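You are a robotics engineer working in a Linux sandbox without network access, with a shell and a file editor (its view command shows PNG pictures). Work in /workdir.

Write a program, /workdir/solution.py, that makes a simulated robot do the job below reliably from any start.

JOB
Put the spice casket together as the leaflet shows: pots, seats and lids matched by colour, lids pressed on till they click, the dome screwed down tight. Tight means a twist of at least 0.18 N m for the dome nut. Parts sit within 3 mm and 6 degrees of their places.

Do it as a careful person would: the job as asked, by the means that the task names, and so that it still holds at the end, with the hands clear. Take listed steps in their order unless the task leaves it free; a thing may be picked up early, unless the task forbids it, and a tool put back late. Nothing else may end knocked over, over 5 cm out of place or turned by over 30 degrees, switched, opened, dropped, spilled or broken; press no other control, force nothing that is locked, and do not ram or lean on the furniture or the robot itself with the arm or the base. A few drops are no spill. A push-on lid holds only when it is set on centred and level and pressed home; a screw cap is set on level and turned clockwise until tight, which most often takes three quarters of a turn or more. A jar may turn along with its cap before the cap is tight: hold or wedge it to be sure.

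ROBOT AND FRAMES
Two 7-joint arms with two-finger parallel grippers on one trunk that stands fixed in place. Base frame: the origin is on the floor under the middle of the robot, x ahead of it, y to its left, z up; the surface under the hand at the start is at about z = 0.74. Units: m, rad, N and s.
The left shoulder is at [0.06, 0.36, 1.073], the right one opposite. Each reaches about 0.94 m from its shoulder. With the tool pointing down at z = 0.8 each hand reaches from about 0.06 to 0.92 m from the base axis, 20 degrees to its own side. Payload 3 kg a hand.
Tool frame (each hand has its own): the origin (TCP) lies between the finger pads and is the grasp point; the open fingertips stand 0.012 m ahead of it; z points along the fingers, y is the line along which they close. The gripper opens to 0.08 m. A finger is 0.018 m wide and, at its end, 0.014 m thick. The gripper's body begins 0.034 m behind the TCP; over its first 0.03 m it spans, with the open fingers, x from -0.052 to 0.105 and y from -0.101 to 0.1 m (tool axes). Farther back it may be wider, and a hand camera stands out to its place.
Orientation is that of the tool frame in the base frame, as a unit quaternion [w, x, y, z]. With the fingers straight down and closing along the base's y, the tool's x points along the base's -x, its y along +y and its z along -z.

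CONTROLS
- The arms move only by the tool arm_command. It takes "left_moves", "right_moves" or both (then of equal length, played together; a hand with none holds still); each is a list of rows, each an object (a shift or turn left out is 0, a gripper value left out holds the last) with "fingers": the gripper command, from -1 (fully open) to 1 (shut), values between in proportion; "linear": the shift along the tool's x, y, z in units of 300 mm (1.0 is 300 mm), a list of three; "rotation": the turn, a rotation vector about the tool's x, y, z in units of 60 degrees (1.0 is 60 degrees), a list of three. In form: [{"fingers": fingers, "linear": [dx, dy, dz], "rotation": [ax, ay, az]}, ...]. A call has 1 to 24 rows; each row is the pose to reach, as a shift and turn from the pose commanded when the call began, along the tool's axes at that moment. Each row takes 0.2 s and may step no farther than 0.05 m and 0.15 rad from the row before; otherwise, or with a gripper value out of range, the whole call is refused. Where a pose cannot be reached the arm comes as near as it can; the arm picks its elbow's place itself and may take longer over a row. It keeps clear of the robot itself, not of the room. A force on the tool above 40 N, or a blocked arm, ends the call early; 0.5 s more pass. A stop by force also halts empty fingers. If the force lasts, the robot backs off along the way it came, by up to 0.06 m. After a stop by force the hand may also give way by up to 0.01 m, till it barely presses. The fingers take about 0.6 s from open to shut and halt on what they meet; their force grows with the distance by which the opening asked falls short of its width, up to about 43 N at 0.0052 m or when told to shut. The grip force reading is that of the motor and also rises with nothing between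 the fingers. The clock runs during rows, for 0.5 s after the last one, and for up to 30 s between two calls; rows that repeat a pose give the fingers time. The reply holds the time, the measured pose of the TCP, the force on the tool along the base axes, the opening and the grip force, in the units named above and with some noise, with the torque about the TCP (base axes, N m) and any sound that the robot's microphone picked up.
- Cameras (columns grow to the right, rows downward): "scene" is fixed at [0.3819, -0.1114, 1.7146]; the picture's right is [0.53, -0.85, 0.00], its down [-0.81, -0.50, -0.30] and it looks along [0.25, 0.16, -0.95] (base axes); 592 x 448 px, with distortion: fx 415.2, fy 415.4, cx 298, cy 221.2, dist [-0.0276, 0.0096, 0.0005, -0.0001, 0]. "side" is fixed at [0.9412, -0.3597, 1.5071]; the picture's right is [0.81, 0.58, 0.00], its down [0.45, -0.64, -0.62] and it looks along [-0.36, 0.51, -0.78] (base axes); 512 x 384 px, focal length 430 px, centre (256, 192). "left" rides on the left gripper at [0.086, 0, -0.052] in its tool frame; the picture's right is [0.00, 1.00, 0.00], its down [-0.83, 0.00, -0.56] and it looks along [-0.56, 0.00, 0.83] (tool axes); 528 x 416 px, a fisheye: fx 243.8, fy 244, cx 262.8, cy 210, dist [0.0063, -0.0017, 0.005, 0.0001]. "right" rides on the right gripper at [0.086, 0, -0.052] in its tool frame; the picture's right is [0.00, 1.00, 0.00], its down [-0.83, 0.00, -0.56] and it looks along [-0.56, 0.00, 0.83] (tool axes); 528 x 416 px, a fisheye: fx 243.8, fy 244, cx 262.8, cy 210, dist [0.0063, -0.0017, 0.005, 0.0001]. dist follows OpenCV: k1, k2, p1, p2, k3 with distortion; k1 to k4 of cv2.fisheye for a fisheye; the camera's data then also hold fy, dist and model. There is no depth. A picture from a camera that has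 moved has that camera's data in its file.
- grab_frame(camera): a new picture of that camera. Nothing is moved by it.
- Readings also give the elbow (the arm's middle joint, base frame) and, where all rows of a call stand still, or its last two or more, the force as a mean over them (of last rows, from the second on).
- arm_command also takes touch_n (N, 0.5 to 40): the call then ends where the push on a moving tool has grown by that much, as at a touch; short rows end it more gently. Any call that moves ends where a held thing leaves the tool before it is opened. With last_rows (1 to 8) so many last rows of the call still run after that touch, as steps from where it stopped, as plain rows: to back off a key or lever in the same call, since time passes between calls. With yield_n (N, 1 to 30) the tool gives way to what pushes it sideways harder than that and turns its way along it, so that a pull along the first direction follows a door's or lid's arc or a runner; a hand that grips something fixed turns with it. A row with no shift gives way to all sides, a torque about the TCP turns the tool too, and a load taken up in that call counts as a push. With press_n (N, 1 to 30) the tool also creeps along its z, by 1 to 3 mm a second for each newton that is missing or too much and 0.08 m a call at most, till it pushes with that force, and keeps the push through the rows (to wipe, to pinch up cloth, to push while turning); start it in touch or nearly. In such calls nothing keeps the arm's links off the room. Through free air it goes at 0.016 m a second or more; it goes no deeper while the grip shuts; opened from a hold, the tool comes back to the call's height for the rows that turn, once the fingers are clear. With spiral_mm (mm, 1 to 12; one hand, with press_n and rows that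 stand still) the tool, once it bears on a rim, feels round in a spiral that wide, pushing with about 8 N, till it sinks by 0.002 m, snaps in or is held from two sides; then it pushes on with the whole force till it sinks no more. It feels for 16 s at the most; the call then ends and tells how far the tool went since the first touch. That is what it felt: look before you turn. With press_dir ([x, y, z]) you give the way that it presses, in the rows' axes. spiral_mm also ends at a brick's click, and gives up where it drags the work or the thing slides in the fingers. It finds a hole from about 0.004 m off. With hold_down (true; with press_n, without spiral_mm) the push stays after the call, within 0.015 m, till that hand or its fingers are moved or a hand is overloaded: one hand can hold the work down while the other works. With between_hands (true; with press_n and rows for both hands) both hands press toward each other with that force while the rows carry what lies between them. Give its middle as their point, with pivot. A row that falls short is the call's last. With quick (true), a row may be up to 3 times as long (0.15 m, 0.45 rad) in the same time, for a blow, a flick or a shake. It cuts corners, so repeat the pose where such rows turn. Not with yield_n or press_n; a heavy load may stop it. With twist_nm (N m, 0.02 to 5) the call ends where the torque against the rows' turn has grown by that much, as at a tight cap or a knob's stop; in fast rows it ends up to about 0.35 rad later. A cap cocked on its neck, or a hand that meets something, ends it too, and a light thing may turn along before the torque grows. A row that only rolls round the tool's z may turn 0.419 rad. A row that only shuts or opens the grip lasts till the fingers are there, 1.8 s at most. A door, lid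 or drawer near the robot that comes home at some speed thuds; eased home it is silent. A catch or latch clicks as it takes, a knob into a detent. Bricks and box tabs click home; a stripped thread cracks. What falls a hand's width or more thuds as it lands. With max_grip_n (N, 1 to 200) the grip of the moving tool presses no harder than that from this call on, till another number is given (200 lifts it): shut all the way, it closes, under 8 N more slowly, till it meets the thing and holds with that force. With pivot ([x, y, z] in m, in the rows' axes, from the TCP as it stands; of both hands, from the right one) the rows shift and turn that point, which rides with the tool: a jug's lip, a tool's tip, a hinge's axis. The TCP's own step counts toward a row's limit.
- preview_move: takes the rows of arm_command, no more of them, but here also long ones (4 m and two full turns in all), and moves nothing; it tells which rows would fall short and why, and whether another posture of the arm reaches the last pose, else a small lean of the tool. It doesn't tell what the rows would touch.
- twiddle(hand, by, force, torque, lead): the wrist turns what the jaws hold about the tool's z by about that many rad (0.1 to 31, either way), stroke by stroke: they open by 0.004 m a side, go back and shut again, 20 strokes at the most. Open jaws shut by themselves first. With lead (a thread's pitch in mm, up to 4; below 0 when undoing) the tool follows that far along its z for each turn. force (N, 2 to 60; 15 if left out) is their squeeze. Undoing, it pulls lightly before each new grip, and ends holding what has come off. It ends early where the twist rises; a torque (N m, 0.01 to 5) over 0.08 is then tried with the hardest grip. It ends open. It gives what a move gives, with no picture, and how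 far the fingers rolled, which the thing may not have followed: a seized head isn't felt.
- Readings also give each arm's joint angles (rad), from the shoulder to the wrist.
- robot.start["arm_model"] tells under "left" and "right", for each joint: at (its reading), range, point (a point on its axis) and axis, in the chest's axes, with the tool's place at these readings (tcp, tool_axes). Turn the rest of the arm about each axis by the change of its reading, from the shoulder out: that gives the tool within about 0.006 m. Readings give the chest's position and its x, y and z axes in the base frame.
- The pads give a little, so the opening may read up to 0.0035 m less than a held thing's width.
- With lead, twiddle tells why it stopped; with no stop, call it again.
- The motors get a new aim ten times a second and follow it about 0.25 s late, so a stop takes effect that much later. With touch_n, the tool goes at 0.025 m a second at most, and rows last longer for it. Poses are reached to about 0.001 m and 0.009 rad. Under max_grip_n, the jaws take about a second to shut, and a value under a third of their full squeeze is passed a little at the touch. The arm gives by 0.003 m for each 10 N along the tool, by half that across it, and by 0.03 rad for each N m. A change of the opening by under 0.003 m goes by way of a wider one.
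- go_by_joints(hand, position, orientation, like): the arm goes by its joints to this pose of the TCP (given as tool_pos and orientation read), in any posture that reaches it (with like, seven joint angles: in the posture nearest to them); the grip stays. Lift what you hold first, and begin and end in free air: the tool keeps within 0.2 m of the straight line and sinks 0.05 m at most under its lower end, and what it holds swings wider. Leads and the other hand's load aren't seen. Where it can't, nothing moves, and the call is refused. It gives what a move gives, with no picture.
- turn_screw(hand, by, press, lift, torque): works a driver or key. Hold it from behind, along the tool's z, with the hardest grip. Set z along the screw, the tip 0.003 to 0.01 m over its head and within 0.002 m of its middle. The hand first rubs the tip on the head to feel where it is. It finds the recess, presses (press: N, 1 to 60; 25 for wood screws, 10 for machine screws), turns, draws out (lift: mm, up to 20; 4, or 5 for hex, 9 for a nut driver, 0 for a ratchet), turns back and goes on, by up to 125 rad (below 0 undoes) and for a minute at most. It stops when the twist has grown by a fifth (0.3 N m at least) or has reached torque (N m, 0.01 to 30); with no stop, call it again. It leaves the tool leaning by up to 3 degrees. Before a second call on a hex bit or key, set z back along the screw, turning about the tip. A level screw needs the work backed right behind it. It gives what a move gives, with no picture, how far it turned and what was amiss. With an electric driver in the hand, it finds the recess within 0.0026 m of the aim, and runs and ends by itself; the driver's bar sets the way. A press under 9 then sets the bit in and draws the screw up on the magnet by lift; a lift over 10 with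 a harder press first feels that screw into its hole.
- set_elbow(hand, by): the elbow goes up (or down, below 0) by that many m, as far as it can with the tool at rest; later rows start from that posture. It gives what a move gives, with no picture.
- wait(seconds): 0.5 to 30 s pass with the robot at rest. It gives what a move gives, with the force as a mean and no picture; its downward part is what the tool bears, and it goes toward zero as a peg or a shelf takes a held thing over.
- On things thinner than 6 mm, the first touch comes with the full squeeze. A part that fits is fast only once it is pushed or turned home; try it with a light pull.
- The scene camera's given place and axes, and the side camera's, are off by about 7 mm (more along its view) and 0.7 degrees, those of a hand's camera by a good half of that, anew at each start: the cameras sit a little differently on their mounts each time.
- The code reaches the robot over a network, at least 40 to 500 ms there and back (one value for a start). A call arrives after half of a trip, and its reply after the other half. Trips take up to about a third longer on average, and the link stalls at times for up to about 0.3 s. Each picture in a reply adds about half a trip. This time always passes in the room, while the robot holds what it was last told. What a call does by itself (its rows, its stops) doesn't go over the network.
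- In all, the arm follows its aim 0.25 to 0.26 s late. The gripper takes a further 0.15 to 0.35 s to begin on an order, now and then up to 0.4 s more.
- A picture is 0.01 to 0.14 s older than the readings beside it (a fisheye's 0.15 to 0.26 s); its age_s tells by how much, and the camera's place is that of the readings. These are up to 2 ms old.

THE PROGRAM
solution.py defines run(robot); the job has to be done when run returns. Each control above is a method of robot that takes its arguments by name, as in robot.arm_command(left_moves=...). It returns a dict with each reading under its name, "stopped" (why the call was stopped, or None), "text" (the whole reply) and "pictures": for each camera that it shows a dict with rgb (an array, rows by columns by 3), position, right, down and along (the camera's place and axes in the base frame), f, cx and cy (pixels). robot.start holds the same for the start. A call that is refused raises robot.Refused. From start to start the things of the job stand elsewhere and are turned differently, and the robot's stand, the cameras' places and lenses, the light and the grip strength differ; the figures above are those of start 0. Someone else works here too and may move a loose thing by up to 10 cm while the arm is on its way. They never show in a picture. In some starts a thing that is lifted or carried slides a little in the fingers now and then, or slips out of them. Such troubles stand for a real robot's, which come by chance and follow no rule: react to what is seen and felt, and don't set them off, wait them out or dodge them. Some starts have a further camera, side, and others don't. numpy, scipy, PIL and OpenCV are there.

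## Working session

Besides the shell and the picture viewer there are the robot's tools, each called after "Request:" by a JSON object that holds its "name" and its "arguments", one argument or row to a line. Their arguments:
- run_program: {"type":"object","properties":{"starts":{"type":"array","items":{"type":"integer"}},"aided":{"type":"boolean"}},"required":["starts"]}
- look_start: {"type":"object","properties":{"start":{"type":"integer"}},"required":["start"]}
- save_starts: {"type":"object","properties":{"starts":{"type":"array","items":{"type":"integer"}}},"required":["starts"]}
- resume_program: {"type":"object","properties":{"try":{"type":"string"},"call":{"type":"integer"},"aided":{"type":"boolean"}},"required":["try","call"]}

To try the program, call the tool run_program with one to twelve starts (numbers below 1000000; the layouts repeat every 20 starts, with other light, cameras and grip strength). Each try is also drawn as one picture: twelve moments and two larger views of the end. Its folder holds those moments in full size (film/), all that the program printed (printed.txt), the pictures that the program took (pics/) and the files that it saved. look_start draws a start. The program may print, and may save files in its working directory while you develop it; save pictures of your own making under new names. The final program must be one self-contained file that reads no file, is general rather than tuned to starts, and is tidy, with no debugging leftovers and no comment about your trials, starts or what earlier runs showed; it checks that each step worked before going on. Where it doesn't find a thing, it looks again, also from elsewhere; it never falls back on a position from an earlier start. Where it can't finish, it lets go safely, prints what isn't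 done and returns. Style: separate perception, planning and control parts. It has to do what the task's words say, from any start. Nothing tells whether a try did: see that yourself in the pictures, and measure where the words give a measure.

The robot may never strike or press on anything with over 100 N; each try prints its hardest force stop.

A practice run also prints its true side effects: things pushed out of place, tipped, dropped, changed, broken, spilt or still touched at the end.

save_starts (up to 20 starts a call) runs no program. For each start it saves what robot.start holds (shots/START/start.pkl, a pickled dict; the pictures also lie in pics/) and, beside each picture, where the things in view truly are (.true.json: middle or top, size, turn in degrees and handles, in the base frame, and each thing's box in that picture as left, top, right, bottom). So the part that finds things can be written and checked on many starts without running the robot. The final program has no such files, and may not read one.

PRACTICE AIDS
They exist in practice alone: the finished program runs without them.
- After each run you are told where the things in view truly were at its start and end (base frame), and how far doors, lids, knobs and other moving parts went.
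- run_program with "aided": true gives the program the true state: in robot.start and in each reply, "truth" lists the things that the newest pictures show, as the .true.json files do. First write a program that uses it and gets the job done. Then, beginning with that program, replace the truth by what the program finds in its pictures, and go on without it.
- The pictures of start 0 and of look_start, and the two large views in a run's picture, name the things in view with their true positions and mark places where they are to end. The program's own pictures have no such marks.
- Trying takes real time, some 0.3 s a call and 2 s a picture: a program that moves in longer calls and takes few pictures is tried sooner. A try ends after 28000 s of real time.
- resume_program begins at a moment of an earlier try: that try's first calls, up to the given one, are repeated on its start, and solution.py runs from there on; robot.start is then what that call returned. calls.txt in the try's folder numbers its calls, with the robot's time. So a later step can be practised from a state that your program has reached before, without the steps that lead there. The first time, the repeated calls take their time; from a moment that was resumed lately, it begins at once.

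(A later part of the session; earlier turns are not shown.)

```bash
cd /workdir && cat src/b_see.py
```

```text
# ======================================================================================
# Perception
# ======================================================================================

class View:
    """One picture of a hand's fisheye camera, with its pose and its maps of materials."""

    def __init__(self, picture, tool_pose, opening):
        self.rgb = np.asarray(picture["rgb"])
        u, _, vt = np.linalg.svd(np.column_stack([picture["right"], picture["down"], picture["along"]]))
        self.given_place, self.given_axes = np.array(picture["position"], float), u @ vt
        self.place, self.axes = self.given_place, self.given_axes
        self.focal = np.array([picture["f"], picture.get("fy", picture["f"])])
        self.centre = np.array([picture["cx"], picture["cy"]])
        self.bend = np.r_[np.asarray(picture["dist"], float)[3::-1], 1.0]
        self.given_pose = self.tool_pose = tool_pose
        self.opening = opening
        self.open = self._open_pixels()
        self.maps = None

    def develop(self, calibration):
        """Correct the camera's pose and sort the pixels into materials."""
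        self.place = self.given_place + self.given_axes @ calibration.mount[:3]
        self.axes = self.given_axes @ turn(calibration.mount[3:])
        self.place, self.tool_pose = self.place - UP * calibration.rise, self.given_pose.raised(-calibration.rise)
        self.open = self._open_pixels()
        self.maps = material_maps(self.rgb, calibration.board_rgb)
        return self

    def _image_radius(self, angle):
        return angle * np.polyval(self.bend, angle * angle)

    def project(self, points):
        q = (points - self.place) @ self.axes
        r = np.hypot(q[..., 0], q[..., 1]) + 1e-12
        scale = self._image_radius(np.minimum(np.arctan2(r, q[..., 2]), 1.6)) / r
        return q[..., :2] * scale[..., None] * self.focal + self.centre

    def camera_rays(self, pixels):
        m = (pixels - self.centre) / self.focal
        r = np.hypot(m[..., 0], m[..., 1]) + 1e-12
        angle = r
        for _ in range(6):
            angle = angle * r / self._image_radius(angle)
        return np.concatenate([m * (np.sin(angle) / r)[..., None], np.cos(angle)[..., None]], -1)

    def _open_pixels(self):
        """The pixels that show the room: inside the lens's circle and not covered by the hand."""
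        mask = np.zeros(self.rgb.shape[:2], np.uint8)
        cv2.circle(mask, tuple(int(c) for c in self.centre), int(1.1 * self.focal[0]), 1, -1)
        mask[:3] = mask[-3:] = mask[:, :3] = mask[:, -3:] = 0
        place, axes = self.tool_pose
        lattice = np.stack(np.meshgrid(*[np.linspace(0, 1, 4)] * 3), -1).reshape(-1, 3)
        palm = [((-0.021, y, -0.07), (0.023, y + 0.026, -0.033)) for y in np.arange(-0.104, 0.1, 0.026)]
        for lo, hi in np.r_[finger_boxes(self.opening), palm]:
            pixels = self.project(place + (lo + lattice * (hi - lo)) @ axes.T)
            cv2.fillConvexPoly(mask, cv2.convexHull(pixels.round().astype(np.int32)), 0)
        return cv2.erode(mask, np.ones((5, 5), np.uint8)) > 0

    @staticmethod
    def pick(image, pixels):
        """An image's values at the pixels nearest to these places."""
        return image[np.clip(pixels[..., 1] + 0.5, 0, image.shape[0] - 1).astype(int),
                     np.clip(pixels[..., 0] + 0.5, 0, image.shape[1] - 1).astype(int)]

    def shows(self, pixels):
        return self.pick(self.open, pixels)

    def materials(self, pixels):
        """How much each pixel looks like each material, from 0 to 1."""
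        return self.pick(self.maps, pixels) / np.float32(255)

    @staticmethod
    def along(image, pixels):
        """An image's values at a two-dimensional array of places between the pixels."""
        pixels = pixels.astype(np.float32)
        return cv2.remap(image, pixels[..., 0], pixels[..., 1], cv2.INTER_LINEAR).astype(np.float32)


def material_maps(rgb, board_rgb):
    """Sort pixels by hue and saturation; the blue board's colour stands for the light and the camera."""
    level = np.log(rgb / board_rgb + 0.1).astype(np.float32)
    redness, blueness = level[..., 0] - level[..., 1] - 0.155, level[..., 2] - level[..., 1] + 0.19
    light = level.mean(-1)
    hue, saturation = np.degrees(np.arctan2(blueness, redness)), np.hypot(redness, blueness)

    def near(red, blue, inner, outer):
        return ramp(np.hypot(redness - red, blueness - blue), outer, inner)

    def vivid(middle, spread, weak, strong):
        return ramp(np.abs((hue - middle + 180) % 360 - 180), spread + 12, spread - 12) * ramp(saturation, weak, strong)

    maps = {WOOD: near(0.175, -0.24, 0.06, 0.12) * ramp(light, -0.55, -0.35),
            BOARD: near(-0.155, 0.19, 0.06, 0.13) * ramp(light, -0.8, -0.55),
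            BRASS: vivid(-72, 36, 0.36, 0.62),
            RED: vivid(3, 38, 0.25, 0.7),
            GREEN: vivid(-145, 38, 0.15, 0.55),
            BLUE: vivid(125, 50, 0.29, 0.55),
            WHITE: near(0, 0, 0.07, 0.2) * ramp(light, -0.5, -0.15),
            GREY: near(0.03, -0.05, 0.1, 0.22),
            MIRROR: np.zeros_like(light)}
    return (255 * np.stack([maps[m] for m in sorted(maps)], -1)).astype(np.uint8)


def board_colour(views):
    """The board's colour in this camera: of the two commonest tints, wood and board, the bluer one."""
    pixels = np.vstack([v.rgb[v.open][::5] for v in views]).astype(float)
    level = np.log(pixels + 8)
    tint = level[:, [0, 2]] - level[:, [1]]
    edges = np.arange(-1, 1.001, 0.01)
    counts = ndimage.gaussian_filter(np.histogram2d(*tint.T, bins=(edges, edges))[0], 2.5)
    with_wood = counts * np.roll(counts, (-33, 43), (0, 1))
    peak = edges[list(np.unravel_index(with_wood.argmax(), counts.shape))]
    return np.median(pixels[np.linalg.norm(tint - peak, axis=1) < 0.06], 0)


# ---------------------------------------------------------------- camera mount from the pictures

def keypoints(view):
    grey = cv2.createCLAHE(2.0, (4, 4)).apply(cv2.cvtColor(view.rgb, cv2.COLOR_RGB2GRAY))
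    sift = cv2.SIFT_create(1500, contrastThreshold=0.015, enable_precise_upscale=True)
    points, words = sift.detectAndCompute(grey, view.open.astype(np.uint8))
    return view.camera_rays(np.array([k.pt for k in points])), np.sqrt(words / (words.sum(1, keepdims=True) + 1e-6))


def match_features(views):
    """For each feature that two pictures share: the pictures' numbers and its ray in each camera."""
    found = [keypoints(v) for v in views]
    matches = []
    for i, (rays_i, words_i) in enumerate(found):
        for j, (rays_j, words_j) in enumerate(found[:i]):
            likeness = words_i @ words_j.T
            best = likeness.argmax(1)
            distance = np.sqrt(np.maximum(2 - 2 * np.partition(likeness, -2, axis=1)[:, -2:], 0))
            sure = (distance[:, 1] < 0.82 * distance[:, 0]) & (likeness.argmax(0)[best] == np.arange(len(best)))
            matches.append((np.full(sure.sum(), i), np.full(sure.sum(), j), rays_i[sure], rays_j[best[sure]]))
    return [np.concatenate(column) for column in zip(*matches)]


@dataclass
class Calibration:
    mount: np.ndarray       # the camera's shift and turn on its mount, in its own axes
    rise: float             # how much higher than TABLE this arm finds the table
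    board_rgb: np.ndarray


def calibrate(views):
    """Find the mount that makes rays to the same features meet; each picture gets a little slack."""
    i, j, rays_i, rays_j = match_features(views)
    given_axes, given_places = np.array([v.given_axes for v in views]), np.array([v.given_place for v in views])
    stiffness = np.r_[np.full(6, 0.01), np.tile(np.repeat([1.5e-4, 3e-4], 3), len(views))] ** -2.0
    unknown, each = np.zeros(len(stiffness)), np.arange(len(i))
    for gate in (20, 12, 8, 5, 3, 2, 1.5, 1.2, 1, 1, 1):
        errors = unknown[:6] + unknown[6:].reshape(-1, 6)
        axes = given_axes @ turn(errors[:, 3:])
        places = given_places + np.einsum("nij,nj->ni", given_axes, errors[:, :3])
        a, b = np.einsum("nij,nj->ni", axes[i], rays_i), np.einsum("nij,nj->ni", axes[j], rays_j)
        base, normal, cosine = places[j] - places[i], np.cross(a, b), (a * b).sum(1)
        to_pixels = views[0].focal[0] / np.sqrt((np.cross(a, base) ** 2 + np.cross(b, base) ** 2).sum(1))
        miss = (normal * base).sum(1) * to_pixels
        depth = ((base * a).sum(1) - cosine * (base * b).sum(1)) / (1 - cosine ** 2 + 1e-9)
        points = places[i] + a * depth[:, None]
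        good = (np.abs(miss) < gate) & (depth > 0.08) & (depth < 1) & (points[:, 2] > TABLE - 0.15)
        slope = np.zeros((len(i), len(views), 2, 3))
        slope[each, i] = np.stack([-normal, np.cross(a, np.cross(b, base))], 1) @ axes[i]
        slope[each, j] = np.stack([normal, np.cross(b, np.cross(base, a))], 1) @ axes[j]
        slope = np.c_[slope.sum(1).reshape(-1, 6), slope.reshape(len(i), -1)] * to_pixels[:, None]
        weight = good / (1 + (3 * miss / gate) ** 2) / 0.4 ** 2
        unknown -= np.linalg.solve((slope.T * weight) @ slope + np.diag(stiffness),
                                   (slope.T * weight) @ miss + stiffness * unknown)
    heights = np.sort(points[good & (cosine < 0.97), 2])
    crowd = np.searchsorted(heights, heights + 0.003) - np.arange(len(heights))
    table = np.median(heights[crowd.argmax():crowd.argmax() + crowd.max()])
    return Calibration(unknown[:6], table - TABLE, board_colour(views))


# ---------------------------------------------------------------- fitting a shape to the pictures

def cast(things, origin, rays):
    """The distance to the first surface that each ray meets, and its material (-1 for none)."""
    depth, material = np.full(len(rays), np.inf), np.full(len(rays), -1)
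    for thing in things:
        local_origin, local_rays = (origin - thing.foot) @ thing.axes, rays @ thing.axes
        for piece in thing.pieces:
            to_middle = piece.middle - local_origin
            near = np.flatnonzero((local_rays @ to_middle) ** 2 > to_middle @ to_middle - 1.01 * piece.extent ** 2)
            if not len(near):
                continue
            (x, y, z), (dx, dy, dz) = local_origin - piece.offset, local_rays[near].T[:, :, None]
            dr, dh = np.diff(piece.r), np.diff(piece.z)
            # Along a segment, at the fraction s, the ray's point lies at (px + s qx, py + s qy).
            t0, t1 = (piece.z[:-1] - z) / (dz + 1e-12), dh / (dz + 1e-12)
            px, py, qx, qy = x + t0 * dx, y + t0 * dy, t1 * dx, t1 * dy
            a, b = qx * qx + qy * qy - dr * dr, px * qx + py * qy - piece.r[:-1] * dr
            with np.errstate(invalid="ignore", divide="ignore"):
                root = np.sqrt(b * b - a * (px * px + py * py - piece.r[:-1] ** 2))
                s = np.stack([(-b - root) / a, (-b + root) / a])
            t = t0 + s * t1
            t = np.where((s >= 0) & (s <= 1) & (t > 0), t, np.inf).min(0)
            segment, first = t.argmin(1), t.min(1)
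            closer = first < depth[near]
            depth[near[closer]], material[near[closer]] = first[closer], piece.material[segment[closer]]
    return depth, material


def contour_points(thing, eye, spacing):
    """Points and tangents on the thing's circles and on its silhouette lines as seen from `eye`."""
    points, tangents = [], []
    for piece in thing.pieces:
        for r, z in zip(piece.r, piece.z):
            count = min(int(2 * np.pi * r / spacing), 60)
            ring = heading(np.linspace(0, 2 * np.pi, count, endpoint=False) + 0.1)
            points.append(piece.offset + r * ring + z * UP)
            tangents.append(ring[:, [1, 0, 2]] * [-1, 1, 0])
        local_eye = (eye - thing.foot) @ thing.axes - piece.offset
        for r, z, dr, dz in zip(piece.r, piece.z, np.diff(piece.r), np.diff(piece.z)):
            cosine = (r + dr / dz * (local_eye[2] - z)) / np.hypot(*local_eye[:2]) if dz else 1
            count = min(int(np.hypot(dr, dz) / spacing + 0.5), 12)
            if abs(cosine) < 1 and count:
                s = (np.arange(count)[:, None] + 0.5) / count
                for side in heading(bearing(local_eye) + np.arccos(cosine) * np.array([-1, 1])):
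                    points.append(piece.offset + (r + s * dr) * side + (z + s * dz) * UP)
                    tangents.append(np.tile(dr * side + dz * UP, (count, 1)))
    return thing.point(np.vstack(points)), np.vstack(tangents) @ thing.axes.T


def match_edges(thing, view, others, search):
    """Find the thing's visible borders between materials in a picture, within `search` pixels.

    Returns each border point, its normal (pixels per metre), how far along the normal the picture
    shows that border (pixels), and how clear it is there (0 to 1).
    """
    pixel = np.linalg.norm(thing.middle - view.place) / view.focal[0]
    points, tangents = contour_points(thing, view.place, 3.5 * pixel)
    shown = view.shows(view.project(points))
    sight = points[shown] - view.place
    distance = np.linalg.norm(sight, axis=1)
    across = unit(np.cross(sight, tangents[shown])) * distance[:, None] / view.focal[0]

    def both_sides(things, pixels):
        rays = unit(np.vstack([sight - pixels * across, sight + pixels * across]))
        return (result.reshape(2, -1) for result in cast(things, view.place, rays))

    depth, material = both_sides([thing], 0.01)
    border = (material[0] != material[1]) & (depth.min(0) > distance - 0.002)
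    sight, distance, across = sight[border], distance[border], across[border]
    (own_depth, own), (other_depth, other) = both_sides([thing], 1.4), both_sides(others, 1.4)
    material = np.where(own_depth < other_depth, own, other)
    border = ((material[0] != material[1]) & (other_depth.min(0) > distance - 0.001)
              & ((material >= 0) & (material != MIRROR)).any(0))
    points, across, material = view.place + sight[border], across[border], material[:, border]
    if not len(points):
        return np.zeros((0, 3)), np.zeros((0, 3)), np.zeros(0), np.zeros(0)

    offsets = np.arange(-search - 3, search + 3.25, 0.5)
    middle = view.project(points)
    lines = middle[:, None] + offsets[:, None] * (view.project(points + across) - middle)[:, None]
    maps, each = view.along(view.maps, lines) / 255, np.arange(len(points))
    side = maps[each, :, material[1]] - maps[each, :, material[0]]
    step = (side[:, 9:-3] - side[:, 3:-9]) * view.shows(lines[:, 9:-3]) * view.shows(lines[:, 3:-9])
    best = (step * np.exp(-0.7 * (offsets[6:-6] / search) ** 2)).argmax(1)
    clarity = np.clip(step[each, best], 0, 1)

    # The border lies halfway between the colours on its two sides.
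    window = best[:, None] + 6 + np.arange(-4, 5)
    colours = view.along(view.rgb, lines)[each[:, None], window]
    colours -= 0.7 * colours.mean(-1, keepdims=True)
    change = colours[:, -2:].mean(1) - colours[:, :2].mean(1)
    rise = np.maximum(np.einsum("nkc,nc->nk", np.diff(colours, axis=1), change), 1e-6) ** 2
    shift = (rise * (offsets[window[:, :-1]] + 0.25)).sum(1) / rise.sum(1)
    return points, across / (across ** 2).sum(1, keepdims=True), shift, clarity


FREE = np.array([0.02, 0.02, 0.01, 0.4, 0.4, 0.4])
STANDING = np.array([0.02, 0.02, 1e-6, 1e-6, 1e-6, 0.4])
IN_PLACE = np.array([0.001, 0.001, 1e-6, 1e-6, 1e-6, 1e-6])
IN_HAND = np.array([0.003, 0.0003, 0.003, 0.01, 0.1, 0.01])


def fit(thing, views, others=(), freedom=FREE, frame=np.eye(3), searches=(7, 4, 2.5, 2.5)):
    """Move the thing until its borders lie on those in the pictures.

    `freedom` says how far it may be expected to shift along and turn about the axes of `frame`.
    """
    others = [o for o in others if o.name != thing.name]
    moved = np.zeros(6)
    for search in searches:
        points, normals, shift, clarity = map(np.concatenate, zip(*(match_edges(thing, v, others, search)
                                                                    for v in views)))
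        slope = np.c_[normals @ frame, np.cross(points - thing.middle, normals) @ frame]
        step = np.zeros(6)
        for scale in np.geomspace(search, max(0.5, search / 5), 6):
            weight = ramp(clarity, 0.15, 0.6) / (1 + ((shift - slope @ step) / scale) ** 2) ** 2
            step = np.linalg.solve((slope.T * weight) @ slope + np.diag(freedom ** -2.0),
                                   (slope.T * weight) @ shift - moved / freedom ** 2)
        moved += step
        axes = turn(frame @ step[3:]) @ thing.axes
        thing = thing.at(thing.middle + frame @ step[:3] - axes[:, 2] * thing.height / 2, axes)
        thing.support = np.sum((clarity > 0.3) & (np.abs(shift - slope @ step) < 1.2)) / (len(shift) + 10)
    return thing
```

```bash
cd /workdir && cat src/b_sef.py src/b_seg.py dev/tail.py; cat dev/lib.py; ls runs | tail
```

```text
# ---------------------------------------------------------------- finding things

def level_grid(low, high, step):
    x, y = np.meshgrid(np.arange(low[0], high[0], step), np.arange(low[1], high[1], step), indexing="ij")
    return np.stack([x, y, np.zeros_like(x)], -1)


def votes(views, points):
    """How much the pictures agree that each point shows each material."""
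    total, count = 0, 1e-3
    for view in views:
        pixels = view.project(points)
        weight = (view.shows(pixels) / ((points - view.place) ** 2).sum(-1))[..., None].astype(np.float32)
        total, count = total + weight * view.materials(pixels), count + weight
    return total / count


@dataclass
class Board:
    centre: np.ndarray
    axes: np.ndarray
    half: np.ndarray

    def depth(self, points):
        """How far inside the board's edge the points lie, seen from above; below 0 outside."""
        return (self.half - np.abs((points - self.centre) @ self.axes)[..., :2]).min(-1)

    def floor(self, points):
        return TABLE + BOARD_THICKNESS * (self.depth(points) > 0)

    def on_floor(self, points):
        return points + UP * (self.floor(points) - points[..., 2])[..., None]

    def surroundings(self, margin, step):
        """A grid of points on the board and on the table round it."""
        return self.on_floor(self.centre + level_grid(-self.half - margin, self.half + margin, step) @ self.axes.T)


def find_board(views):
    grid = level_grid((0.25, -0.7), (1.1, 0.8), 0.003) + UP * (TABLE + BOARD_THICKNESS)
    blue = ndimage.binary_opening(votes(views, grid)[..., BOARD] > 0.4, iterations=3)
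    patches, count = ndimage.label(blue)
    sizes = np.bincount(patches.ravel(), minlength=2)[1:]
    if sizes.max() * 0.003 ** 2 < 0.05:
        return None
    centre, size, degrees = cv2.minAreaRect(grid[patches == sizes.argmax() + 1][:, :2].astype(np.float32))
    return Board(np.r_[centre, TABLE], turn(UP * np.radians(degrees)), np.array(size) / 2 + BOARD_RIM)


def signs_of(thing):
    """What gives a thing away from afar: (material, its height, how widely it is spread)."""
    if thing.kind == "dome" or thing.covered:
        return [(BRASS, 0.080 + DOME_HOME * thing.covered, 0.009), (GREY, 0.040, 0.040)]
    if thing.kind == "dish":
        return [(material, 0.010, 0.040) for material in [BRASS, *COLOURS.values()]]
    materials = [BRASS] if thing.kind == "nut" else [BRASS, COLOURS[thing.colour]]
    return [(material, thing.height / 2, 0.6 * thing.radius) for material in materials]


def likely_spots(thing, views, others, board, count):
    step = 0.005
    grid = board.surroundings(0.22, step)
    shares = {height: votes(views, grid + UP * height) for _, height, _ in signs_of(thing)}
    vacant = np.ones(grid.shape[:2], bool)
    for other in others:
        vacant &= np.linalg.norm((grid - other.middle)[..., :2], axis=-1) > other.radius + 0.004
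    score = np.prod([ndimage.gaussian_filter(shares[height][..., material] * vacant, spread / step)
                     for material, height, spread in signs_of(thing)], 0)
    bare = votes(views, grid)[..., [WOOD, BOARD]].sum(-1)
    score *= (0.02 + ndimage.gaussian_filter(np.where(vacant, bare, 0.5), 1.5 * thing.radius / step)) ** 2
    peaks = vacant & (score == ndimage.maximum_filter(score, 7)) & (score > 0.03 * score.max())
    return grid[peaks][np.argsort(-score[peaks])[:count]]


def likeness(thing, view, others, shifts):
    """How well the picture shows the thing's patches of material, for each of these shifts of it."""
    sight = thing.middle - view.place
    disc = level_grid((-1, -1), (1.01, 1.01), 1 / 8).reshape(-1, 3)
    disc = disc[np.linalg.norm(disc, axis=1) <= 1] * (np.hypot(thing.radius, thing.height / 2) + 0.006)
    rays = unit(sight + disc @ swing(UP, unit(sight)).T)
    depth, material = cast([thing], view.place, rays)
    depth = np.where(material < 0, np.linalg.norm(sight), depth)
    seen = (cast(others, view.place, rays)[0] > depth) & (material != MIRROR)
    pixels = view.project(view.place + rays[seen] * depth[seen, None] + shifts[:, None])
    maps, shown, material = view.materials(pixels), view.shows(pixels), material[seen]
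    own = [m for m in np.unique(material) if m >= 0]
    value = np.where(material < 0, 1 - maps[..., own].max(-1, initial=0), maps[:, np.arange(len(material)), material])
    return sum(((value * shown)[:, material == m].sum(1) + 0.6) / (shown[:, material == m].sum(1) + 2)
               for m in np.unique(material)) / max(len(np.unique(material)), 1) + np.zeros(len(shifts))


def attitudes(thing, toppled):
    """The ways in which a thing may stand or lie."""
    if thing.kind == "dish" and not thing.covered:
        return [turn(UP * yaw) for yaw in np.arange(0, 2 * np.pi, np.pi / 8)]
    if not toppled or thing.kind in ("dish", "dome"):
        return [np.eye(3)]
    tilts = {"pot": (30, 90), "lid": (30, 135), "nut": (30, 90)}[thing.kind]
    return [np.eye(3), turn([np.pi, 0, 0])] + [turn(heading(way) * np.radians(tilt))
                                               for tilt in tilts for way in np.arange(0, 2 * np.pi, np.pi / 5)]


def best_views(thing, views, count):
    """The nearest pictures that show the thing."""
    points = thing.surface(thing.radius)
    worth = [view.shows(view.project(points)).mean() ** 2 / np.linalg.norm(view.place - thing.middle) for view in views]
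    return [views[i] for i in np.argsort(worth)[::-1][:count]]


def search(thing, views, others, board, toppled=False):
    """Look for the thing all over the board and round it; gives the best match, which may be poor."""
    reach = min(thing.radius, 0.024)
    shifts = level_grid((-reach, -reach), (reach + 1e-6, reach + 1e-6), reach / 6).reshape(-1, 3)
    guesses = []
    for spot in likely_spots(thing, views, others, board, 2 if thing.kind == "dish" else 5):
        near = best_views(thing.at(spot, np.eye(3)), views, 4)
        for axes in attitudes(thing, toppled):
            guess = thing.at(spot - axes[:, 2] * thing.height / 2, axes)
            guess = guess.at(guess.foot + UP * (spot[2] - guess.surface(0.02)[:, 2].min()))
            score = np.mean([likeness(guess, view, others, shifts) for view in near], 0)
            guesses.append((score.max(), guess.at(guess.foot + shifts[score.argmax()])))
    guesses = [guess for _, guess in sorted(guesses, key=lambda g: -g[0])[:4 if toppled else 2]]
    found = [fit(guess, best_views(guess, views, 6), others, searches=(7, 7, 4, 2.5, 2.5)) for guess in guesses]
    return max(found, key=lambda f: f.support, default=Thing(thing.name))


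def find_clutter(views, things, board):
    """Points on whatever else stands about: the space through which no picture shows the floor."""
    step = 0.007
    grid = board.surroundings(0.26, step)
    sights = []
    for view in views:
        bare = cv2.blur(view.maps[..., WOOD] + view.maps[..., BOARD], (3, 3)) > 130
        free_to = np.where(bare, 9, 0).astype(np.float32)
        for thing in things:
            cover = np.zeros(bare.shape, np.uint8)
            cv2.fillConvexPoly(cover, cv2.convexHull(view.project(thing.surface(0.01)).round().astype(np.int32)), 1)
            behind = np.linalg.norm(thing.middle - view.place) + np.hypot(thing.radius, thing.height / 2) + 0.005
            free_to = np.maximum(free_to, cv2.dilate(cover, np.ones((7, 7), np.uint8)) * np.float32(behind))
        sights.append(free_to * view.open)
    heights = np.arange(0.012, 0.11, step)
    solid = np.zeros((*grid.shape[:2], len(heights)), bool)
    standing = np.ones(grid.shape[:2], bool)
    for k, height in enumerate(heights):
        points = grid[standing] + UP * height
        seen_through = sum(view.pick(free_to, view.project(points)) > np.linalg.norm(points - view.place, axis=1)
                           for view, free_to in zip(views, sights))
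        standing[standing] = seen_through < 2
        solid[..., k] = standing
    skin = solid & ~ndimage.binary_erosion(np.pad(solid, ((1, 1), (1, 1), (1, 0)), "edge"))[1:-1, 1:-1, 1:]
    i, j, k = np.nonzero(skin)
    return grid[i, j] + UP * heights[k, None]


# ---------------------------------------------------------------- what is where

FOUND = 0.5     # the support from which a fit counts as a sighting


def measure(thing, views, others, board):
    """Fit the thing afresh; it is taken to stand on the board or the table unless the pictures say otherwise."""
    free = fit(thing, views, others)
    start = free if free.support > FOUND else thing
    floor = TABLE + BOARD_THICKNESS * (board.depth(start.middle) > -thing.radius / 2)
    standing = fit(start.upright([*start.middle[:2], floor]), views, others, STANDING)
    return standing if standing.support > free.support - (0.1 if free.tilt < 0.3 else 0.03) else free


def in_plain_view(thing, views, others):
    points = thing.surface(thing.radius / 2)
    for view in views:
        distance = np.linalg.norm(points - view.place, axis=1)
        unhidden = cast(others, view.place, unit(points - view.place))[0] > distance
        if distance.mean() < 0.3 and (unhidden & view.shows(view.project(points))).mean() > 0.8:
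            return True
    return False


class Scene:
    """All that is known about the table."""

    def __init__(self, board):
        self.board = board
        self.loose = {}                     # the dish and the loose parts whose places are known
        self.fitted = []                    # the names of the parts that are in the casket
        self.held = None                    # the part in the hand, as last seen
        self.clutter = np.zeros((0, 3))

    def home_of(self, name):
        dish = self.loose["dish"]
        return Thing(name, dish.point(home_offset(name)), dish.axes)

    def shape(self, name, without=None):
        """A loose thing where it was last seen; the dish comes with all that is fitted into it."""
        thing = copy.copy(self.loose.get(name) or Thing(name))
        if name == "dish":
            thing.pieces = pieces_of("dish", "") + [Thing(part).pieces[0].shifted(home_offset(part))
                                                    for part in self.fitted if part != without]
            thing.covered = "dome" in self.fitted
        return thing

    def others(self, name):
        known = [self.shape(other, without=name) for other in self.loose if other != name]
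        return known + ([self.held] if self.held and self.held.name != name else [])

    def missing(self):
        return [name for name in PARTS if name not in [*self.loose, *self.fitted, self.held and self.held.name]]

    def observe(self, views, closely=None):
        """Check each known thing in new pictures, measure the one named `closely`, and look for the missing."""
        for name in list(self.loose):
            thing, others = self.shape(name), self.others(name)
            if name == closely:
                self.loose[name] = measure(thing, views, others, self.board)
                gone = self.loose[name].support < FOUND
            else:
                gone = (in_plain_view(thing, views, others)
                        and fit(thing, views, others, FREE / 5, searches=(6, 3, 2.5)).support < 0.6 * FOUND)
            if gone:
                del self.loose[name]
        for toppled in (False, True):
            for name in self.missing():
                self._search(name, views, toppled)

    def _search(self, name, views, toppled):
        others = self.others(name)
        found = search(self.shape(name), views, others, self.board, toppled)
        if found.support > FOUND:
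            self.loose[name] = measure(found, best_views(found, views, 6), others, self.board)
            apart = np.linalg.norm((self.clutter - found.middle)[:, :2], axis=1)
            self.clutter = self.clutter[apart > found.radius + 0.005]

    def regard_grip(self, view, grip):
        """The grip as a picture shows it: the part can have slid or swung between the pads."""
        pose = view.tool_pose
        seen = fit(pose.carrying(grip), [view], self.others(grip.name), IN_HAND, pose.axes, (12, 7, 4, 2.5, 2.5))
        self.held = seen
        return pose.grip_on(seen)

    def regard_fitted(self, name, views):
        """A part of the casket as the pictures show it, starting from where it belongs."""
        return fit(self.home_of(name), views, self.others(name), IN_PLACE, searches=(4, 2.5, 2.5))

    def obstacles(self, without=None):
        """Points on everything that the hand has to keep off."""
        edge = self.board.surroundings(0, 0.004).reshape(-1, 3)
        edge = edge[self.board.depth(edge) < 0.004] * [1, 1, 0] + UP * (TABLE + BOARD_THICKNESS)
        return np.vstack([self.clutter, edge] + [self.shape(name).surface() for name in self.loose if name != without])


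# ---- development harness (not part of the final program)
import pickle, time, traceback
np.set_printoptions(suppress=True, linewidth=250, precision=1)
_LOG = open('log.txt', 'w'); _VIEWS = []; _TRUTH = {}; _CLOCK = [0]; _T0 = time.process_time()
_N = {'casket dish': 'dish', 'engraved dome': 'dome', 'dome nut': 'nut'}
for _c in COLOURS: _N[_c + ' spice pot'] = _c + ' pot'; _N[_c + ' pot lid'] = _c + ' lid'
def _log(*a): _LOG.write(f'{_CLOCK[0]:6.1f} ' + ' '.join(str(x) for x in a) + '\n'); _LOG.flush()
_print = print
def print(*a):
    _log('PRINT', *a)
    if 'in place' not in str(a[0]): _print(round(_CLOCK[0]), *a)
class _Spy:
    def __init__(s, r): s.r = r; s.start = r.start; s.Refused = r.Refused; s.n = 0; s.last = r.start
    def __getattr__(s, name):
        def call(**k):
            r = getattr(s.r, name)(**k); s.n += 1; _CLOCK[0] = r.get('clock', _CLOCK[0])
            for t in r.get('truth') or []:
                if t['name'] in _N: _TRUTH[_N[t['name']]] = dict(t, when=s.n)
            if 'clock' in r and 'left_tool_pos' in r: s.last = r
            side = 'left' if 'left_moves' in k else 'right'
            extra = ' / '.join(l for l in r['text'].split('\n') if not l.startswith(('clock', 'left_', 'right_', 'chest', 'left joints', 'right joints', 'stops so far', 'stopped in')))
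            if name == 'arm_command':
                rows = k[side + '_moves']
                _log(f'  #{s.n} {side[0]} {len(rows)}r', np.array(rows[-1]['linear']) * 300, (np.array(rows[-1]['rotation']) * 60).round().astype(int), {a: round(float(b), 2) for a, b in k.items() if 'moves' not in a} or '', '->', np.array(r[side + '_tool_pos']) * 1000, 'F', r[side + '_force'], 'Tz', r[side + '_ft_torque'][2], 'w', round(r[side + '_width'] * 1000, 1), r[side + '_grasp_force'], 'q', np.array(r[side + '_joint angles'])[[2, 4, 5, 6]], extra)
            elif name == 'grab_frame':
                _VIEWS.append(dict(cam=k['camera'], tag='cal' if _JOB[0].planner is None else 'work', n=s.n, pic=r['pictures'][k['camera']], truth=r.get('truth'), read={a: b for a, b in s.last.items() if a not in ('truth', 'pictures', 'text')}))
                _log(f'  #{s.n} picture {len(_VIEWS) - 1}')
            elif 'would fall short' in extra or 'heard' in extra: _log(f'  #{s.n}', name, extra[:300])
            return r
        return call
def _desc(t):
    s = f'{t.name} {t.middle * 1000} tilt {np.degrees(t.tilt):.1f} sup {t.support:.2f}'
    if t.name in _TRUTH: T = _TRUTH[t.name]; s += f" | err {(t.middle - T['centre']) * 1000} true tilt {T['tilt']} (#{T['when']})"
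    return s
def _wrap(cls, name, after=None, before=None):
    old = getattr(cls, name)
    def new(self, *a, **k):
        state = before(self, *a, **k) if before else None
        r = old(self, *a, **k)
        if after: after(self, r, state, *a, **k)
        return r
    setattr(cls, name, new)
def _observed(s, r, old, views, closely=None):
    for n, t in s.loose.items():
        if old.get(n) is not t: _log('SEE', _desc(t))
    if s.missing(): _log('MISSING', s.missing())
_wrap(Scene, 'observe', _observed, lambda s, *a, **k: dict(s.loose))
_wrap(Scene, 'regard_grip', lambda s, r, st, v, g: _log('GRIP', _desc(s.held), 'moved', (r.middle - g.middle) * 1000, np.degrees(rotvec(r.axes @ g.axes.T)), 'foot', r.foot * 1000, 'pitch', round(np.degrees(np.arctan2(r.axis[0], -r.axis[2])), 1)))
_wrap(Scene, 'regard_fitted', lambda s, r, st, n, v: _log('FITTED', _desc(r), 'off home', (r.foot - s.home_of(n).foot) * 1000))
_wrap(Assembler, 'take', None, lambda s, c: _log('TAKE', c.name, c.side, f'cost {c.cost:.1f} direct {c.direct} z', c.pose.axes[:, 2] * 10, f'cpu {time.process_time() - _T0:.0f}'))
_wrap(Assembler, 'height_over', lambda s, r, st, h: _log(f'HEIGHT {r * 1000:.1f}'))
_wrap(Assembler, 'set_aside', None, lambda s: _log('ASIDE'))
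_JOB = [None]
def run(robot):
    _JOB[0] = job = Assembler(_Spy(robot))
    try: job.run()
    except Exception: _log(traceback.format_exc()); _print(traceback.format_exc()[-700:])
    _print('fitted', len(job.scene.fitted) if job.scene else None, 'clock', _CLOCK[0], 'cpu', round(time.process_time() - _T0))
    pickle.dump(_VIEWS, open('log.pkl', 'wb'))
    pickle.dump({s: a.calibration and vars(a.calibration) for s, a in job.arms.items()}, open('cal.pkl', 'wb'))
import sys,pickle,glob,time,os
exec(''.join(open(f).read() for f in sorted(glob.glob('/workdir/src/[abc]*.py'))))
np.set_printoptions(suppress=True,linewidth=220,precision=2)
def qmat(q): return Rotation.from_quat([q[1],q[2],q[3],q[0]]).as_matrix()
NAMES={'casket dish':'dish','engraved dome':'dome','dome nut':'nut'}
for c in COLOURS: NAMES[c+' spice pot']=c+' pot'; NAMES[c+' pot lid']=c+' lid'
def mkview(e):
    r=e['read']; s=e['cam']; return View(e['pic'],Pose(np.array(r[s+'_tool_pos']),qmat(r[s+'_orientation'])),r[s+'_width'])
def load(s,path=None):
    L=pickle.load(open(path,'rb')) if path else pickle.load(open(f'data/{s}.pkl','rb'))[0]
    L=[e for e in L if e['cam'] in('left','right')]; V=[mkview(e) for e in L]; f=f'data/cal{s}.pk'
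    if not os.path.exists(f):
        pickle.dump({side:vars(calibrate([v for v,e in zip(V,L) if e['cam']==side and (e['tag']=='cal' or e['tag'].startswith(('hover','above')))])) for side in set(e['cam'] for e in L)},open(f,'wb'))
    C=pickle.load(open(f,'rb'))
    for v,e in zip(V,L): v.develop(Calibration(**C[e['cam']])); v.side=e['cam']
    return L,V
def truth(L):
    T={}
    for e in L[::-1]:
        for t in e['truth']:
            if t['name'] in NAMES:
                th=Thing(NAMES[t['name']]); th.foot=np.array(t['centre'])-UP*th.height/2; th.true_tilt=t['tilt']; th.true_mid=np.array(t['centre'])
                if t['tilt']<2: th.foot[2]=t['foot_top_z'][0]
                if th.kind=='dish': th.axes=turn(UP*np.radians(t['yaw']+45))
                T[th.name]=th
    return T
STARTS=sorted(int(f[5:-4]) for f in glob.glob('data/*.pkl'))
PAL=np.array([(60,120,170),(160,130,100),(0,200,255),(0,0,255),(0,200,0),(255,60,0),(255,255,255),(90,90,90),(0,0,0)],float)
def classpic(v):
    m=v.maps/255.; m[...,GREY]*=1-m[...,WHITE]; im=np.clip(m@PAL,0,255).astype(np.uint8); im[~v.open]//=3; im[~v.open,2]+=60; return im[::-1,::-1]
def overlay(th,v,others=(),size=200,k=None):
    others=[o for o in others if o.name!=th.name]
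    c=v.project(th.middle); R=1.25*np.hypot(th.radius,th.height/2)/np.linalg.norm(th.middle-v.place)*244; k=k or size/2/R
    M=np.array([[-k,0,size/2+k*c[0]],[0,-k,size/2+k*c[1]]]); im=cv2.warpAffine(np.ascontiguousarray(v.rgb[...,::-1]),M,(size,size),flags=cv2.INTER_CUBIC)
    im=np.clip(im*1.4,0,255).astype(np.uint8)
    P,N,s,cl=match_edges(th,v,others,2.5)
    for p,n,a,b in zip(P,N,s,cl):
        u=M@np.r_[v.project(p),1]; w=M@np.r_[v.project(p+n/(n@n)*a),1]
        if b>0.3: cv2.line(im,tuple((u*16).astype(int)),tuple((w*16).astype(int)),(255,0,255),1,cv2.LINE_AA,4)
        cv2.circle(im,tuple((u*16).astype(int)),14,(255,255,0) if b>0.3 else (0,0,255),-1,cv2.LINE_AA,4)
    return im
def sheet(ims,cols,out='v/a.png'):
    ims=list(ims)
    while len(ims)%cols: ims.append(ims[0]*0)
    cv2.imwrite(out,np.vstack([np.hstack(ims[i:i+cols]) for i in range(0,len(ims),cols)]))
def label(im,t):
    im=np.ascontiguousarray(im); cv2.putText(im,t,(3,14),0,0.45,(0,255,255),1); return im
011_start27
011_start28
011_start36
011_start37
011_start38
011_start39
012_start40
012_start47
012_start51
012_start53
```

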